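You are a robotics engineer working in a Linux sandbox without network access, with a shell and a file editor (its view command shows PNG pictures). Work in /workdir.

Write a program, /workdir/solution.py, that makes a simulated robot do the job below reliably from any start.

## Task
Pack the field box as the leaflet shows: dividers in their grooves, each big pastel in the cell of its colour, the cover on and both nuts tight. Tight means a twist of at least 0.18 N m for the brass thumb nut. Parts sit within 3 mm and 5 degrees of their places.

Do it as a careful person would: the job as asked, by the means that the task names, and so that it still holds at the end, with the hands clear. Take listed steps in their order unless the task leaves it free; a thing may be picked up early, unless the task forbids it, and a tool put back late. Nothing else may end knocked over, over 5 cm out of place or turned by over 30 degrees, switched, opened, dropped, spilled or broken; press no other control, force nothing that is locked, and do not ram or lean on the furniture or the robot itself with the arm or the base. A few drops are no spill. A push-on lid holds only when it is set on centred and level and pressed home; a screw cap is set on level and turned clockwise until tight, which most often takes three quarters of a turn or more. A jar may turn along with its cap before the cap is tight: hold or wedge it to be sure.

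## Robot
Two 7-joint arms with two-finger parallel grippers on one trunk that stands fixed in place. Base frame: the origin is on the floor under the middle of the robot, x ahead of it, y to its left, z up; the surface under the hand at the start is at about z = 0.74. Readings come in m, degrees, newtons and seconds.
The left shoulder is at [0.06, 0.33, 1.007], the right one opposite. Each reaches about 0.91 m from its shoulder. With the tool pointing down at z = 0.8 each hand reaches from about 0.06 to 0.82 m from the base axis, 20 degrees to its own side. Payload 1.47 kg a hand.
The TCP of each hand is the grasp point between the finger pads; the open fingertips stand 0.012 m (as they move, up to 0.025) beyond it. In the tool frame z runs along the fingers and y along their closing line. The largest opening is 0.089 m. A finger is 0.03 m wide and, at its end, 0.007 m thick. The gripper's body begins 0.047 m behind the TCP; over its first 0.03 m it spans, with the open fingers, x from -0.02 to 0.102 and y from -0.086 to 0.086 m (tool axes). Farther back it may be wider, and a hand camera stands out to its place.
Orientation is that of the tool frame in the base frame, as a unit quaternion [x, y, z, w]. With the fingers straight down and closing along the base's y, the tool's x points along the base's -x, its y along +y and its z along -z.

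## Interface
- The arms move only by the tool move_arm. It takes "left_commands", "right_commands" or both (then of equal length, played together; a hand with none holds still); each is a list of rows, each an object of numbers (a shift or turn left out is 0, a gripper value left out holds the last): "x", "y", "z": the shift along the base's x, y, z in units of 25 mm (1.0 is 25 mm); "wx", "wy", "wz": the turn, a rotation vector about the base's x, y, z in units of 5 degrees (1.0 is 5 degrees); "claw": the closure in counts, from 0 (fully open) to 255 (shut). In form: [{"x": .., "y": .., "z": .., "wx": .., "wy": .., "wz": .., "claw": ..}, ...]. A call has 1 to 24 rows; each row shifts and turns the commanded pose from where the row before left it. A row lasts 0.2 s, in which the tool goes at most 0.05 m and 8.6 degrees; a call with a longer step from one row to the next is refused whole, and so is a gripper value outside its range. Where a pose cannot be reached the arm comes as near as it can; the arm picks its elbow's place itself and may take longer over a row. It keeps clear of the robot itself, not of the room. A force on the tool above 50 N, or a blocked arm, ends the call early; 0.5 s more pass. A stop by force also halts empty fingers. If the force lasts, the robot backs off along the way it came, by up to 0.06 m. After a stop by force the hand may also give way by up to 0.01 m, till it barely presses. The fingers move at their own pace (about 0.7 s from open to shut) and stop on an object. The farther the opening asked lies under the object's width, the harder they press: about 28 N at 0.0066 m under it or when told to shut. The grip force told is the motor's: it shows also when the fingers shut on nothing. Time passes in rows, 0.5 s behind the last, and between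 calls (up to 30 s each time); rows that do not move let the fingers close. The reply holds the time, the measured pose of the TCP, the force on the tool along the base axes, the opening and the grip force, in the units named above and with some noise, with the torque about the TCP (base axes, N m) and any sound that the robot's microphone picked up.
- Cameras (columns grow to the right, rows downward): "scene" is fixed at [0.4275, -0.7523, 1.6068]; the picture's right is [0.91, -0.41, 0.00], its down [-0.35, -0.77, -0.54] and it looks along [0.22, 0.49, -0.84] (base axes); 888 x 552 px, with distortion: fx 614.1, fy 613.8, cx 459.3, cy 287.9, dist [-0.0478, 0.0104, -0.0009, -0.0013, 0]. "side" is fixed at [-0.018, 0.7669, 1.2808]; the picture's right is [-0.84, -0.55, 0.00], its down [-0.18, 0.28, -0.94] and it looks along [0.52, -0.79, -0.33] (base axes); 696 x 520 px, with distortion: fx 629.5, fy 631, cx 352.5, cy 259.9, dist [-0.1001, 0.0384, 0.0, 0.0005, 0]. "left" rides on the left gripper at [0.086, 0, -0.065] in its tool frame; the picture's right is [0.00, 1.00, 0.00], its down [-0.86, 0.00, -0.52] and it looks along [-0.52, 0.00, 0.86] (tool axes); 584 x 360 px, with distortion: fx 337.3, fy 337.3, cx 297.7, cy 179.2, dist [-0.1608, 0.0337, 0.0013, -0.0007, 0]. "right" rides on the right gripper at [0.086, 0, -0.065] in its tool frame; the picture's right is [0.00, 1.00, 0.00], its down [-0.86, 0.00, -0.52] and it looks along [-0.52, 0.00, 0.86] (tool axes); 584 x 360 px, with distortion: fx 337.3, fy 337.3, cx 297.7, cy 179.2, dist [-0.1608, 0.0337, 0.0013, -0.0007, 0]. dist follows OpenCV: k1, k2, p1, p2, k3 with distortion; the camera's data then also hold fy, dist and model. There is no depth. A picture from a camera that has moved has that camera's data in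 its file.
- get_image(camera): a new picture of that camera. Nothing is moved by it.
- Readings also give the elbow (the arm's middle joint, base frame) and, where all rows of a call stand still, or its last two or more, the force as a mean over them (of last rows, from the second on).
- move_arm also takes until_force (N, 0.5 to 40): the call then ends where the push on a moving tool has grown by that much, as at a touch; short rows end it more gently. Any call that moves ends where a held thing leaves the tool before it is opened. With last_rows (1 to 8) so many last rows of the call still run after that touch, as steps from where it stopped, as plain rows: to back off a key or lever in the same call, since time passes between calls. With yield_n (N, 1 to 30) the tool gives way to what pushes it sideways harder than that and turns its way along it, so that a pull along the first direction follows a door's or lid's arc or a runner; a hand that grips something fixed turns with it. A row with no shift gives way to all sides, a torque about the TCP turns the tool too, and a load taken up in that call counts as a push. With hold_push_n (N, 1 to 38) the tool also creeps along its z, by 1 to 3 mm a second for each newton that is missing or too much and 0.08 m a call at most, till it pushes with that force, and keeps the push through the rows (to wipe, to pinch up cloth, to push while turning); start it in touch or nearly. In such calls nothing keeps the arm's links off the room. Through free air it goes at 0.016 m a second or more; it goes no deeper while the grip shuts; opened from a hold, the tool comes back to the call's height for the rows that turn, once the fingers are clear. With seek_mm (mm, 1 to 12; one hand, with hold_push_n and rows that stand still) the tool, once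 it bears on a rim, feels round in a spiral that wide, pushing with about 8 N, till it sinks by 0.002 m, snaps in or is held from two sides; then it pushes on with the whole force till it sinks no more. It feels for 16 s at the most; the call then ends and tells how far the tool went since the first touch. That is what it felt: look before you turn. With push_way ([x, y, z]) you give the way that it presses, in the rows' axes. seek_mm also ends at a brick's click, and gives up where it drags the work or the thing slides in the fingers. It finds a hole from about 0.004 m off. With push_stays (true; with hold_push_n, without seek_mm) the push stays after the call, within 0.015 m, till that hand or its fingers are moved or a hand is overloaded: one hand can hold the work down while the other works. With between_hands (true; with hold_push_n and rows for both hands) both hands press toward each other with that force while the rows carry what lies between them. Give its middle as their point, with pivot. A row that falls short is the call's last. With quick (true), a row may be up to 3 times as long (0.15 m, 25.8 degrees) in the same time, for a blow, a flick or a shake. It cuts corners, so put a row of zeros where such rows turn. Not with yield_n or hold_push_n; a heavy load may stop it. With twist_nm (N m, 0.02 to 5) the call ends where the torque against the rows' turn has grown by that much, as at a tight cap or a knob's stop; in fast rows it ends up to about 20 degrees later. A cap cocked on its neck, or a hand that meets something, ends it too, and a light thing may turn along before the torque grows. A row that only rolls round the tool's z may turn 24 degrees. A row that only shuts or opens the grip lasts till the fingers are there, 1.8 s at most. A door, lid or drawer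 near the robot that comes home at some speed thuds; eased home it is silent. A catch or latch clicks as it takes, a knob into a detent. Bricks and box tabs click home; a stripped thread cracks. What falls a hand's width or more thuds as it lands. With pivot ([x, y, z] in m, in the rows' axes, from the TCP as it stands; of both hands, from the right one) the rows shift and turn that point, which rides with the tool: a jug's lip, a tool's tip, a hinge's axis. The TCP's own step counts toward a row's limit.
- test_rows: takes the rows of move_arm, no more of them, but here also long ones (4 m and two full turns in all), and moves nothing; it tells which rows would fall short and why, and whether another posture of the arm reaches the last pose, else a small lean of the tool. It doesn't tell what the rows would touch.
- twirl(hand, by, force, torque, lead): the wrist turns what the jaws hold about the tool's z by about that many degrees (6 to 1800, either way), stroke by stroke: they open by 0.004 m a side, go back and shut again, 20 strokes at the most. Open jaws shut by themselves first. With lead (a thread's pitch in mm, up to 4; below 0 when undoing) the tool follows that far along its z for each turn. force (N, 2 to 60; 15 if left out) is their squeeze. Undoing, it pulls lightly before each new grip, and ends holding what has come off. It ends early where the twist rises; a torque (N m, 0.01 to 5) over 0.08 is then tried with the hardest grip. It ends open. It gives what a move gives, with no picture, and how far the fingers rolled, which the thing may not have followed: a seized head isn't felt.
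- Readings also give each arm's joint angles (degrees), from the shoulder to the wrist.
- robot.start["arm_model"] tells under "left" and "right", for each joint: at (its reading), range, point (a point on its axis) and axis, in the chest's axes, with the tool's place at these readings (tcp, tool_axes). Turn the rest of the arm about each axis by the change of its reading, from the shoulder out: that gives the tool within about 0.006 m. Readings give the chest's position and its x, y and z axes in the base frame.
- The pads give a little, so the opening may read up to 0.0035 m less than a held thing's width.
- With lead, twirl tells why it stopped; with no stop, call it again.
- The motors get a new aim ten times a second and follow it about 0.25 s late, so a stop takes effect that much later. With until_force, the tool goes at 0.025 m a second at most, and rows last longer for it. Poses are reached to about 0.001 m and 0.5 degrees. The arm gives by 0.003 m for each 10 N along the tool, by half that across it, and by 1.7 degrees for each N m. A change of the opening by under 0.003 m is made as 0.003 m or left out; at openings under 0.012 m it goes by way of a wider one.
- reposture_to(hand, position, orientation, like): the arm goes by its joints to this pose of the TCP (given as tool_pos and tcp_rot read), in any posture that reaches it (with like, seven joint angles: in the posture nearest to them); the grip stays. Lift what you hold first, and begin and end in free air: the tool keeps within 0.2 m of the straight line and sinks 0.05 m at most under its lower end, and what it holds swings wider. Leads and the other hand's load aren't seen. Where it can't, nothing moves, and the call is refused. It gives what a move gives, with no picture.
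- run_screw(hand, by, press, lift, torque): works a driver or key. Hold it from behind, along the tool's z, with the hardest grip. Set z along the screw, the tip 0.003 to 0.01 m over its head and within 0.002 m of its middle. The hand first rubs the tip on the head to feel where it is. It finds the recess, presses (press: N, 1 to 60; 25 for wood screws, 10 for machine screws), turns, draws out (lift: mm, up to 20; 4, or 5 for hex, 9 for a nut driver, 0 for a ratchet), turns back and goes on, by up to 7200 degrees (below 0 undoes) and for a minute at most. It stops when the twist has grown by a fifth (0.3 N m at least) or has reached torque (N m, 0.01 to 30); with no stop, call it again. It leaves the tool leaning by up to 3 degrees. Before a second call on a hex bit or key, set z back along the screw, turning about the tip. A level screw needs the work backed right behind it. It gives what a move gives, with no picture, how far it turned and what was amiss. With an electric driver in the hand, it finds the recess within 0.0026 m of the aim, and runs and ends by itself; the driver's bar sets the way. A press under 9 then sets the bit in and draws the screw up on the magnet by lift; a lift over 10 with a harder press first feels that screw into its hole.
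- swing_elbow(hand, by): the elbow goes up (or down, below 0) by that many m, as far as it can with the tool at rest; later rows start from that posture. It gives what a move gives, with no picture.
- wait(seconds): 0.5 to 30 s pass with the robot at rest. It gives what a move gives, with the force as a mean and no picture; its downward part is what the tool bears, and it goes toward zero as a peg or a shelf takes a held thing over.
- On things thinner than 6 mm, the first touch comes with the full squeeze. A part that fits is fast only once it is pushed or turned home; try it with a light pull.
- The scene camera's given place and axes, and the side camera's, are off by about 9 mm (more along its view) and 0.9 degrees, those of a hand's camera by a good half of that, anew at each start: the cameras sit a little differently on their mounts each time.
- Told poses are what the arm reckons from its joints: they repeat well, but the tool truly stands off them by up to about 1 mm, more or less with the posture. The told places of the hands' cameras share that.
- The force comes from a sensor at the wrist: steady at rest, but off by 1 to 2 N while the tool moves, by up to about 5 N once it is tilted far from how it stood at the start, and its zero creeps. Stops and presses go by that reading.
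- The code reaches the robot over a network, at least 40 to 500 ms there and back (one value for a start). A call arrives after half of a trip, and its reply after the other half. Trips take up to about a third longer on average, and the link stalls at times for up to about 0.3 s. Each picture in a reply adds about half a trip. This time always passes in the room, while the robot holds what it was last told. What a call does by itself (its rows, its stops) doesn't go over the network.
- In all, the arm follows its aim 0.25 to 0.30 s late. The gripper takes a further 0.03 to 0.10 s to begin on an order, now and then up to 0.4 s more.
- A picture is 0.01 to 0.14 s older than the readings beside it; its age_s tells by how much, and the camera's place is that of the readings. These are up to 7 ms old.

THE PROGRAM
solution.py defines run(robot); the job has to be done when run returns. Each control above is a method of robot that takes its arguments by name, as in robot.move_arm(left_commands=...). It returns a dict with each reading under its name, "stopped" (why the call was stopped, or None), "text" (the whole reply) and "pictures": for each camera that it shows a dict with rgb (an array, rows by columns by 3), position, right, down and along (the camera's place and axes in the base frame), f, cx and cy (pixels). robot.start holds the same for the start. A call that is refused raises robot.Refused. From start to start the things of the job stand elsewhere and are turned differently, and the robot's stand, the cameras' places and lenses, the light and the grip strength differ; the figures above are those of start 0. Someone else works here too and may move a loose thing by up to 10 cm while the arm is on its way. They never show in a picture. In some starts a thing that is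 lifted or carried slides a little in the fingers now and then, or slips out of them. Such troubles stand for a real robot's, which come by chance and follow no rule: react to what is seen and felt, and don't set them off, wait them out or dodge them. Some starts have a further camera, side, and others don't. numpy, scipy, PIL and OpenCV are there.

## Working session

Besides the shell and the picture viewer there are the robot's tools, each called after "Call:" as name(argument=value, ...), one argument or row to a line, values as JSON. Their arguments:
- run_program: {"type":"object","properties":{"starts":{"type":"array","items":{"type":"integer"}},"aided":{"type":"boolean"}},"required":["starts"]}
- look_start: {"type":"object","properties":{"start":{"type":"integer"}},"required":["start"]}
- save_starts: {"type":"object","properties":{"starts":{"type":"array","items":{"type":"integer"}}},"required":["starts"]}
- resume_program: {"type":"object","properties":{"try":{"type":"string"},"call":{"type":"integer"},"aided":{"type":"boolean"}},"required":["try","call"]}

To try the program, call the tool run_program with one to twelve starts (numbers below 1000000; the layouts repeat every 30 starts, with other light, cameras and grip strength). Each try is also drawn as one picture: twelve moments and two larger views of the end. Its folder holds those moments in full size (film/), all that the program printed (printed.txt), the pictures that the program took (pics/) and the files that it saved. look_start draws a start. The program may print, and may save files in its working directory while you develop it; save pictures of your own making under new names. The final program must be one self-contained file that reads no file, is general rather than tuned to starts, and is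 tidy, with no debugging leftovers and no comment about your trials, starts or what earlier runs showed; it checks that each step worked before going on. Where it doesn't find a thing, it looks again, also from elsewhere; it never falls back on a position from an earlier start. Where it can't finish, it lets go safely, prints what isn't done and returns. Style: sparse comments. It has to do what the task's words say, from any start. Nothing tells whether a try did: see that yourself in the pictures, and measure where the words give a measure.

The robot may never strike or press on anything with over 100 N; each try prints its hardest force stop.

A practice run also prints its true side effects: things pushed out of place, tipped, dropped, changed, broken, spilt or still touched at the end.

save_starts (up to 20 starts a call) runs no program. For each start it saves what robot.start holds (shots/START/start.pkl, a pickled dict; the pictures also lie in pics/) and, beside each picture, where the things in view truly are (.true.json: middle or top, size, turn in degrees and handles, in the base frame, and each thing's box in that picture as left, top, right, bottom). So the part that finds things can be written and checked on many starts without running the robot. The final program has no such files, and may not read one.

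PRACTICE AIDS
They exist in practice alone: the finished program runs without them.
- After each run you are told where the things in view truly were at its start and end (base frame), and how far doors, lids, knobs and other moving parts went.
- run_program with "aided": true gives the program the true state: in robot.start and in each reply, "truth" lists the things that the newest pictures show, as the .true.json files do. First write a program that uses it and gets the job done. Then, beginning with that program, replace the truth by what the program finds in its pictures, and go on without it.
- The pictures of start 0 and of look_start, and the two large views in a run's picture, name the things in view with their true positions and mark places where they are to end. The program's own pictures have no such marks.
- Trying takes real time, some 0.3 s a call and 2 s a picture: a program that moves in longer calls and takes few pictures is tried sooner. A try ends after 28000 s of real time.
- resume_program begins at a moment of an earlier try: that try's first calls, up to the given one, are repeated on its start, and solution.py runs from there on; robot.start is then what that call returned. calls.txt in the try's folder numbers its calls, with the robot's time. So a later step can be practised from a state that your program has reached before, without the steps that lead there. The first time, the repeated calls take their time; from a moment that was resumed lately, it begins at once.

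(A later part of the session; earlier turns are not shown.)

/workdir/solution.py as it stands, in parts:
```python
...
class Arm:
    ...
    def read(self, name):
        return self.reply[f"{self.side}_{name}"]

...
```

```bash
cd /workdir && cmp solution.py tmp/solution_v7.py && echo same_as_tested && python -c "import ast;ast.parse(open('solution.py').read());print('parses')" && wc -l solution.py && grep -nE "open\(|pickle|imread|imwrite|truth|np\.load|np\.save|json" solution.py; echo ---; grep -n "#" solution.py | head -60; echo ---; grep -nE "^(import|from) " solution.py; ls -d */ | head -30
```

```text
same_as_tested
parses
1679 solution.py
---
22:# ---------------------------------------------------------------- frames
88:# ---------------------------------------------------------------- the arm
241:# ---------------------------------------------------------------- shapes (sizes in mm)
381:# ---------------------------------------------------------------- pictures and edge fitting
386:# Each stuff's red-green and yellow-blue tint, with the grey board taken as white.
626:# ---------------------------------------------------------------- the work place
691:# ---------------------------------------------------------------- the parts
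693:# A way to hold a part: the tool's pose in its frame, whether it can go to its place like that,
694:# and how much farther the fingers may feel for what it lies on.
989:# ---------------------------------------------------------------- the job
1015:    # ---- moving and looking
1057:    # ---- the box
1130:    # ---- finding the parts
1268:    # ---- taking a part
1473:    # ---- putting the parts in place
1588:    # ---- the course of the work
---
2:import contextlib
3:import copy
4:import functools
5:import itertools
6:from collections import namedtuple
8:import cv2
9:import numpy as np
10:from scipy.optimize import linear_sum_assignment
11:from scipy.spatial import ConvexHull
12:from scipy.spatial.transform import Rotation
pics/
runs/
shots/
src/
start0/
tmp/
```

```bash
cd /workdir && cat src/g_job.py | head -420
```

```text
# ---------------------------------------------------------------- the job

PARKED = np.array([0.35, 0.4, 1.0])
MIRROR = np.diag([1, -1, 1, 1])
HANDOVER = frame((0.57, -0.05, 0.94), spin(Z, -90))


def spiral(count):
    """Offsets to try one after another, about a millimetre apart and the smallest first."""
    steps = np.arange(count)
    return MM * np.sqrt(steps)[:, None] * np.c_[np.cos(2.4 * steps), np.sin(2.4 * steps), 0 * steps]


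class Job:
    def __init__(self, robot):
        self.robot, self.arm, self.helper = robot, Arm(robot, "right"), Arm(robot, "left")
        self.mount, self.light, self.box, self.box_lost = MOUNT, (128.0, 1.0), None, False
        self.load, self.held, self.missed = None, None, []
        self.long = [Divider("long divider", frame(turn=spin(Z, 90)), (-74.5, 0), 88.8, (-44, 0, 44), 0, 60)]
        self.shorts = [Divider("short divider", frame(y * MM * Y), (30, -90.5), 72.6, (0,), -25, 50) for y in (44, 0, -44)]
        self.pastels = [Pastel(colour, None) for colour in PAINTS]
        self.cover = Cover("cover", frame(6 * MM * Z))
        self.nuts = [Nut("nut", frame((0, y * MM, 13.5 * MM))) for y in (-100, 100)]
        self.dividers = self.long + self.shorts
        self.parts = [self.cover, *self.pastels, *self.dividers, *self.nuts]

    # ---- moving and looking

    @property
    def safe_height(self):
        if self.box is None:
            return 0.95
        tops = [apply(T, grid_on(bounds, (2, 2, 2)))[:, 2].max() for T, bounds in self.solids(self.load and self.load[0])]
        return max(self.box[2, 3] + 66 * MM, max(tops) + 34 * MM)

    def go(self, T, width=None):
        """Travels to a pose over the top of everything."""
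        height = self.safe_height
        if self.arm.T[2, 3] < height - 3 * MM:
            self.arm.rise(height - self.arm.T[2, 3], 15 * MM)
        over = shifted(T, max(height - T[2, 3], 0) * Z)
        self.arm.move(over, width)
        if over[2, 3] > T[2, 3] + MM:
            self.arm.move(T, step=15 * MM)

    def unfold(self):
        """Brings the right arm into its elbow-up posture, high over the table."""
        self.arm.rise(max(0.95 - self.arm.T[2, 3], 0), 30 * MM)
        self.arm.posture(frame((0.58, -0.25, 0.98), attitude(0)), (9, 12, 0, 100, 0, 65, 9))

    def view(self):
        picture = self.robot.get_image(camera="right")["pictures"]["right"]
        return View(picture, self.arm.width, self.mount, self.light)

    def look(self, point, distance, yaw, lean, aside=0.0):
        T = outlook(np.asarray(point, float), distance, yaw, lean, aside)
        self.go(shifted(T, max(self.safe_height - T[2, 3], 0) * Z), OPEN)
        return self.view()

    def overview(self, x, ys):
        return [self.look((x, y, 0.74), 0.42, 0, 31) for y in ys]

    def stereo(self, T, lean=12):
        """Two views of a pose, one from each side of its x axis."""
        side = azimuth(T[:3, 3])
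        yaw = side + wrapped(heading(T[:3, 1] if abs(T[2, 0]) > 0.9 else np.cross(Z, T[:3, 0])) - 90 - side, 180)
        return [self.look(T[:3, 3], 0.185, yaw, lean, aside) for aside in (-0.07, 0.07)]

    # ---- the box

    def find_box(self, views, centre, radius):
        found = []
        for view in views:
            level = view.image.mean(2)
            dark = np.clip(2.2 - 2.4 * level / np.percentile(level, 65), 0, 1).astype(np.float32)
            found += scan([view], [dark], centre, radius, (0.16, 0.22), np.arange(-45, 46, 3), border=12 * MM)
        T, score = best(found)
        if score < 0.3:
            raise Trouble("the box is not in sight")
        guesses = [T @ frame((x * MM, y * MM, 0)) for x in (-10, 0, 10) for y in (-24, -12, 0, 12, 24)]
        return best(fit(views, BOX, guess, spread((10, 10, 4), (0.01, 0.01, 4)), (12, 8, 5, 3)) for guess in guesses)[0]

    def settle_in(self, x, ys):
        """Finds the box, calibrates the hand camera on it and reads the colours of its cells."""
        wide = self.overview(x, ys)
        self.mount = mount_from_fingers(wide)
        for view in wide:
            view.mount = self.mount
        self.box = self.find_box(wide, np.array([x, np.mean(ys), 0.784]), 0.4)
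        close = [self.look(self.box[:3, 3], 0.23, 0, 28)]
        self.box = self.find_box(close, self.box[:3, 3], 0.06)
        close += [self.look(self.box[:3, 3], 0.2, yaw, lean) for yaw, lean in ((80, 15), (135, 10), (0, 5), (-90, 15), (-125, 15))]
        self.mount, self.box, agreement = calibrate(wide + close, self.box)
        if agreement < 0.78:
            raise Trouble("the box does not look as it should")

        def colours(views, bounds):
            points = apply(self.box, grid_on(bounds, (30, 30, 2)))
            return np.concatenate([view.colours(points) for view in views])

        white = np.median(colours(wide, block((-210, -95), (-370, 370), (-33, -33))), 0)
        table = np.median(tint_of(colours(wide, block((-300, -225), (-370, 370), (-44, -44))) / white), 0)
        self.light = white, np.clip(TABLE_TINT / np.linalg.norm(table), 0.7, 1.5)
        smudges = []
        for cell in CELLS:
            tints = self.light[1] * tint_of(colours(close[:1], slab(14, 7, (-25, -25)) + cell) / white)
            smudges.append(tints.mean(0))
        misfit = np.linalg.norm(np.array([PAINTS[p.colour] for p in self.pastels])[:, None] - 1.3 * np.array(smudges), axis=2)
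        for pastel, cell in zip(self.pastels, linear_sum_assignment(misfit ** 2)[1]):
            pastel.target = frame(CELLS[cell] + (FLOOR + pastel.rise) * Z)
        self.pastels.sort(key=lambda pastel: tuple(-pastel.target[:2, 3]))
        for view in wide:
            view.light = self.light
        self.sight_all(wide + self.overview(x - 0.12, np.array(ys) - 0.14))

    def refit_box(self, views, covers=()):
        box, agreement = fit(views, BOX, self.box, spread((3, 3, 0.5), (0.001, 0.001, 1)), (7, 4, 2.5, 2.5), covers=covers)
        self.box_lost = agreement < 0.4
        if self.box_lost:
            raise Trouble("the box is not where it was")
        self.box = box

    def refind_box(self):
        views = [self.look(self.box[:3, 3], 0.3, 0, 25, aside) for aside in (-0.08, 0.08)]
        self.box = self.find_box(views, self.box[:3, 3], 0.13)
        self.refit_box(self.stereo(self.box))

    def ground(self, points):
        return np.array([self.box[2, 3] + (FLOOR if within(self.box, BATTENS, point) else
                                           BOARD if within(self.box, PACKING_BOARD, point) else TABLE) for point in points])

    def solids(self, skip=None):
        solids = [(self.box, bounds) for bounds in (PACKING_BOARD, BATTENS, CRADLES, *WALLS, *STUDS)]
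        solids += [(part.home, part.stand) for part in self.dividers if part.home is not None]
        return solids + [solid for part in self.parts if part is not skip for solid in part.solids()]

    def covers(self, skip):
        """What can hide a part."""
        return ([(self.box, WALLS)] + [(part.pose, part.bulk) for part in self.dividers if part.done and part is not skip]
                + [(part.home, part.battens) for part in self.dividers if part.home is not None and isinstance(skip, Divider)])

    # ---- finding the parts

    def taken(self, part, place):
        """Whether what shows at this place is something else."""
        local = apply(inverse(self.box), place)
        if local[0] > PACKING_BOARD[1, 0] + 30 * MM:
            return True
        solids = [(other.pose, other.bulk[-1]) for other in self.parts if other is not part and other.pose is not None]
        if part.strayed is not None:
            return any(encloses(T, bounds, place, 2 * MM) for T, bounds in solids)
        solids += [(other.home, other.stand) for other in self.dividers if other is not part and other.home is not None]
        return within(self.box, BATTENS, place, -5 * MM) or any(
            encloses(T, bounds, np.r_[place[:2], apply(T, bounds.mean(0))[2]], 4 * MM) for T, bounds in solids)

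    def sunken(self, part, T):
        points = apply(T, part.shape.points[::5])
        return any(z < (BOARD if within(self.box, BOARD_TOP, point) else TABLE) - 5 * MM
                   for point, z in zip(points, points[:, 2] - self.box[2, 3]))

    def unexplained(self, part, view):
        """The mask of a divider's wood with the table and the known wooden things dimmed."""
        known = [solid for other in [self.cover, *self.dividers] if other is not part for solid in other.solids()]
        known += [(other.home, other.stand) for other in self.dividers if other.home is not None]
        new = view.covered([(self.box, BOARD_TOP)]) * (1 - view.covered(known))
        return part.masks([view])[0] * (0.3 + 0.7 * new)

    def candidates(self, part, views, centre, radius):
        """Rough poses where something like the part shows, the likeliest first."""
        masks, sweeps = part.masks(views), []
        if part.strayed is None:
            sweeps = [([view], [mask], BOARD) for view, mask in zip(views, masks)]
        elif isinstance(part, Divider):
            masks = [self.unexplained(part, view) for view in views]
        found = []
        for seen, images, height in sweeps or [(views, masks, height * MM) for height in range(-52, 34, 11)]:
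            found += scan(seen, images, np.r_[centre[:2], self.box[2, 3] + height + part.rise], radius, part.size, part.yaws, 8)
        return [(T, score) for T, score in ranked(found) if not self.taken(part, T[:3, 3])]

    def sight(self, part, views, centre, radius):
        """Seeks the part near a place and measures its pose; tells whether it is there."""
        strayed = part.strayed is not None
        measure = functools.partial(part.tumbled, covers=self.covers(part)) if strayed else part.measure
        results, tried, least = [], [], 0.15 if strayed else 0.3
        for T, score in self.candidates(part, views, centre, radius):
            if score < least or len(tried) == 4 + 4 * strayed:
                break
            if strayed and any(apart(T, other) < 15 * MM for other in tried):
                continue
            tried.append(T)
            T, agreement = measure(views, T, self.ground)
            if agreement > part.least and not self.taken(part, apply(T, part.bulk[-1].mean(0))) and not self.sunken(part, T):
                results.append((T, score * agreement ** 4))
                least = max(least, 0.8 * score * agreement)
        if not results:
            return False
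        part.pose = best(results)[0]
        if isinstance(part, Divider) and not strayed:
            part.home = part.pose
        return True

    def sight_all(self, views):
        for part in self.parts:
            if part.pose is None and part.strayed is None:
                self.sight(part, views, apply(self.box, (-0.1, 0, 0)), 0.5)

    def search(self, part, attempt):
        """Seeks a part round where it was lost, or all over the table."""
        x, y = self.box[:2, 3]
        if part.strayed is not None and attempt % 2 == 0:
            centre = np.r_[part.strayed[:2], self.box[2, 3] + BOARD]
            views = [self.look(centre, 0.27, yaw + 20 * attempt, 15, aside) for yaw, aside in ((0, -0.08), (0, 0.08), (-70, 0))]
            return self.sight(part, views, centre, 0.17)
        near, ys = ((0.1, (-0.3, 0, 0.27)), (0.2, (0.2, -0.1, -0.4)), (0.04, (-0.4, -0.15, 0.15)))[attempt % 3]
        views = self.overview(x - near, y + np.array(ys))
        self.sight_all(views)
        if part.pose is None:
            part.strayed = self.box[:3, 3] if part.strayed is None else part.strayed
            self.sight(part, views, apply(self.box, (-0.1, 0, 0)), 0.5)

    def locate(self, part):
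        """Measures the part from close by, seeking it from afar when it is not where it was."""
        attempts = itertools.count()
        for _ in range(7):
            if part.pose is None:
                self.search(part, next(attempts))
            if part.pose is None:
                continue
            before = part.pose
            views = self.stereo(before)
            if not self.sight(part, views, before[:3, 3], 0.03) and not self.sight(part, views, before[:3, 3], 0.13):
                part.pose = None
            elif apart(before, part.pose) < 20 * MM:
                return self.sight_round(part, views)
        raise Trouble("it is not in sight")

    def sight_round(self, part, views):
        """Measures the small parts close to a part, also such as may have come there unseen."""
        for other in self.pastels + self.nuts:
            distance = 0 if other.pose is None else apart(other.pose, part.pose)
            if other is part or other.done or distance > 0.17:
                continue
            if 0 < distance < 85 * MM:
                if self.sight(other, views, other.pose[:3, 3], 0.03):
                    continue
                if all(view.shows(other.pose[None, :3, 3], self.covers(other)) for view in views):
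                    other.pose = None
            if other.pose is None or not isinstance(other, Nut):
                self.sight(other, views, part.pose[:3, 3], 85 * MM)

    def check(self, part, views, leniency=1.0):
        """Measures whether the part sits at its place."""
        target = self.box @ part.target
        T, agreement = part.at(views, target, covers=self.covers(part))
        part.pose, part.strayed = T if agreement > 0.45 else None, target[:3, 3]
        off = np.abs(untwist(inverse(target) @ T)) / part.slack
        part.done = agreement > 0.45 and max(np.hypot(*off[:2]), *off[2:]) < leniency

    def into_box(self, T):
        """Two views from straight over a row of cells."""
        views = self.stereo(shifted(T, -22 * MM * X), 24)
        self.refit_box(views)
        return views

    def review(self):
        """Looks over all that is in the box once more."""
        if self.box_lost:
            self.refind_box()
        for x in (36 * MM, -36 * MM):
            views = self.into_box(self.box @ frame(x * X))
            for part in [pastel for pastel in self.pastels if pastel.target[0, 3] * x > 0] + self.dividers * (x > 0):
                self.check(part, views, 1.4)
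        for part in self.dividers:
            if not part.done:
                self.check(part, self.stereo(self.box @ part.target), 1.4)

    def near_place(self, part):
        return part.pose is not None and apart(part.pose, self.box @ part.target) < 12 * MM

    # ---- taking a part

    def goals(self, part, tool):
        """The poses of the part at its place that a hand holding it like this can reach."""
        poses = [turned(self.box @ part.target, flip) for flip in part.flips]
        return [T for T in poses if reachable(T @ tool) and reachable(shifted(T @ tool, 25 * MM * Z))]

    def goal(self, part, tool):
        poses = self.goals(part, tool) or [turned(self.box @ part.target, flip) for flip in part.flips]
        return min(poses, key=lambda T: abs(swivel(T @ tool) + 20))

    def choose(self, part):
        """The best grasp that has room; one that can't go to the part's place serves to lay it out."""
        near = [(T, bounds) for T, bounds in self.solids(part) if within(T, bounds, part.pose[:3, 3], 0.2)]
        relief, options = Relief(self.box, near), []
        for pose, way in part.grasps():
            T = pose @ way.tool
            if T[2, 2] < -0.4:
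                misses = sum(np.abs((T - missed)[:3] / (0.15, 0.15, 0.15, 7 * MM)).max() < 1 for missed in self.missed)
                options.append((way.cost + abs(swivel(T)) / 300 + 1.5 * misses, T, way))
        fallback = None
        for cost, T, way in sorted(options, key=lambda option: option[0]):
            if fallback and cost > fallback[0] + 4:
                break
            if not (reachable(T) and reachable(T @ frame(-50 * MM * Z))):
                continue
            if relief.room(T, way.opening, way.width) < 0.8 * MM - way.further / 2:
                continue
            if way.final and self.goals(part, way.tool):
                return T, way
            fallback = fallback or (cost, T, way._replace(final=False))
        if not fallback:
            raise Trouble("the fingers have no room round it")
        return fallback[1:]

    def seize(self, part, way, T):
        arm = self.arm
        arm.seize(way.width)
        self.load, self.held = (part, way), part.gripped(inverse(arm.T) @ T @ inverse(way.tool), way)

    def grasp_point(self):
        """Where the fingertips are in the frame of the held part."""
        return apply(inverse(self.held), tip(self.arm.width) * Z)

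    def take(self, part):
        T, way = self.choose(part)
        self.missed.append(T)
        self.go(T @ frame(-50 * MM * Z), way.opening)
        view = self.view()
        seen, agreement = part.follow([view], part.pose, spread(3, 1), (10, 6, 4, 2.5), covers=self.covers(part))
        ray = unit((part.pose - view.camera)[:3, 3])
        if agreement < 0.35 or np.linalg.norm(np.cross((seen - part.pose)[:3, 3], ray)) > 3 * MM:
            raise Trouble("it has moved")
        self.arm.reach_for(T, way.further)
        self.seize(part, way, T)
        self.missed = []

    def cell_of(self, part):
        """The pose at the middle of the cell that a pastel lies in, if any."""
        place = apply(inverse(self.box), part.pose[:3, 3])
        for cell in CELLS:
            if isinstance(part, Pastel) and (np.abs(place - cell) < (8 * MM, 14 * MM, 1)).all() and place[2] < -11 * MM:
                return self.box @ frame((place[0], cell[1], FLOOR + part.rise))
        return None

    def straddle(self, part, pose):
        """Sinks the fingers on both sides of a pastel in a cell; one that lies against a wall is drawn to the middle."""
        arm = self.arm
        way = max(part.pinches, key=lambda way: reachable(pose @ way.tool) + 2 * bool(self.goals(part, way.tool)))
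        T = pose @ way.tool
        self.go(shifted(T, 15 * MM * Z), 18 * MM)
        arm.steer(shifted(T, 15 * MM * Z), [tip(way.width) * Z], 0.4 * MM)
        arm.lower(T[2, 3] + 8 * MM, 2.5, 2 * MM)
        for squeeze in (17, 15, 13, 12, 12):
            arm.grip(way.opening)
            arm.lower(T[2, 3] - 2 * MM, 2.5)
            if arm.T[2, 3] < T[2, 3] + 1.5 * MM:
                break
            arm.grip(squeeze * MM)
        return way, T

    def nudge(self, part, pose):
        """Pinches a pastel in its own cell and shifts it to the middle, a bit beyond since it tends to roll back."""
        arm, target = self.arm, self.box @ part.target
        x, y, *_, yaw = untwist(inverse(target) @ turned(part.pose, 180 * (part.pose[0, 0] < 0)))
        way, _ = self.straddle(part, pose)
        arm.grip(17.5 * MM)
        beyond = np.clip(y / 2, -MM, MM) * (abs(y) < 3.5 * MM)
        T = target @ twist((-x, -beyond, MM, 0, 0, -np.clip(yaw, -0.05, 0.05))) @ inverse(target) @ arm.T
        arm.move(T, step=MM)
        arm.steer(T, [tip(way.width) * Z], 0.4 * MM)
        arm.grip(24 * MM)
        arm.rise(28 * MM, 7 * MM)
        self.check(part, self.into_box(target), min(1 + 0.06 * part.nudges, 1.3))
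        part.nudges += 1

    def stand_up(self, part):
        """Rights a divider: the left hand takes its end, rolls it upright and hands it back."""
        arm, helper, way = self.arm, self.helper, part.holds[2]
        if self.grasp_point()[0] < -20 * MM:
            self.held = turned(self.held, 180)
        offered = min((rolled(HANDOVER, roll) for roll in (0, 90, 180, 270)), key=lambda T: (T @ inverse(self.held))[2, 2])
        by_end = max((turned(part.by_end.tool, flip) for flip in (0, 180)), key=lambda tool: (offered @ tool)[:3, 0] @ (X - Z))
        end = offered @ by_end
        self.go(shifted(offered, -0.1 * Y) @ inverse(self.held))
        helper.posture(end @ frame(-70 * MM * Z), (-68, 95, 81, 122, -3, 35, -6 - 90 * end[2, 0]))
        helper.grip(part.by_end.opening)
        self.go(offered @ inverse(self.held))
        if helper.feel(end, 5, 5 * MM):
            raise Trouble("the left hand met it")
        helper.seize(part.by_end.width)
        self.release(40 * MM, 60 * MM)
        helper.move(HANDOVER @ by_end)
        T = helper.T @ inverse(by_end) @ way.tool
        arm.move(T @ frame(-50 * MM * Z), way.opening)
        arm.reach_for(T, way.further)
        self.seize(part, way, T)
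        self.park_helper()

    def fetch(self, cover):
        """The left hand brings a cover that is too far for the right one next to the box."""
        helper, relief = self.helper, Relief(self.box, self.solids(cover))
        here = turned(cover.pose, 180 * (cover.pose[0, 0] < 0))
        places = [self.box @ frame((10 * MM, y * MM, BOARD + 6 * MM)) for y in (245, 260, 275)]
        plans = [(way, there) for there in places for way in sorted(cover.holds, key=lambda way: way.cost)
                 if relief.heights(apply(there, cover.shape.points), 3 * MM).max() < there[2, 3] - 5 * MM
                 and all(reachable(MIRROR @ T @ way.tool @ MIRROR) for T in (here, there))]
        if not plans:
            raise Trouble("it is out of reach")
        way, there = plans[0]
        self.unfold()
        helper.posture(shifted(here @ way.tool, 0.15 * Z), (-15, 25, 0, 85, 0, 50, -15))
        helper.move(here @ way.tool @ frame(-50 * MM * Z), way.opening)
        helper.reach_for(here @ way.tool)
        helper.seize(way.width)
        helper.rise(20 * MM, 5 * MM)
        helper.move(shifted(there @ way.tool, 20 * MM * Z), step=10 * MM)
        helper.feel(shifted(there @ way.tool, -3 * MM * Z))
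        cover.pose = there
```

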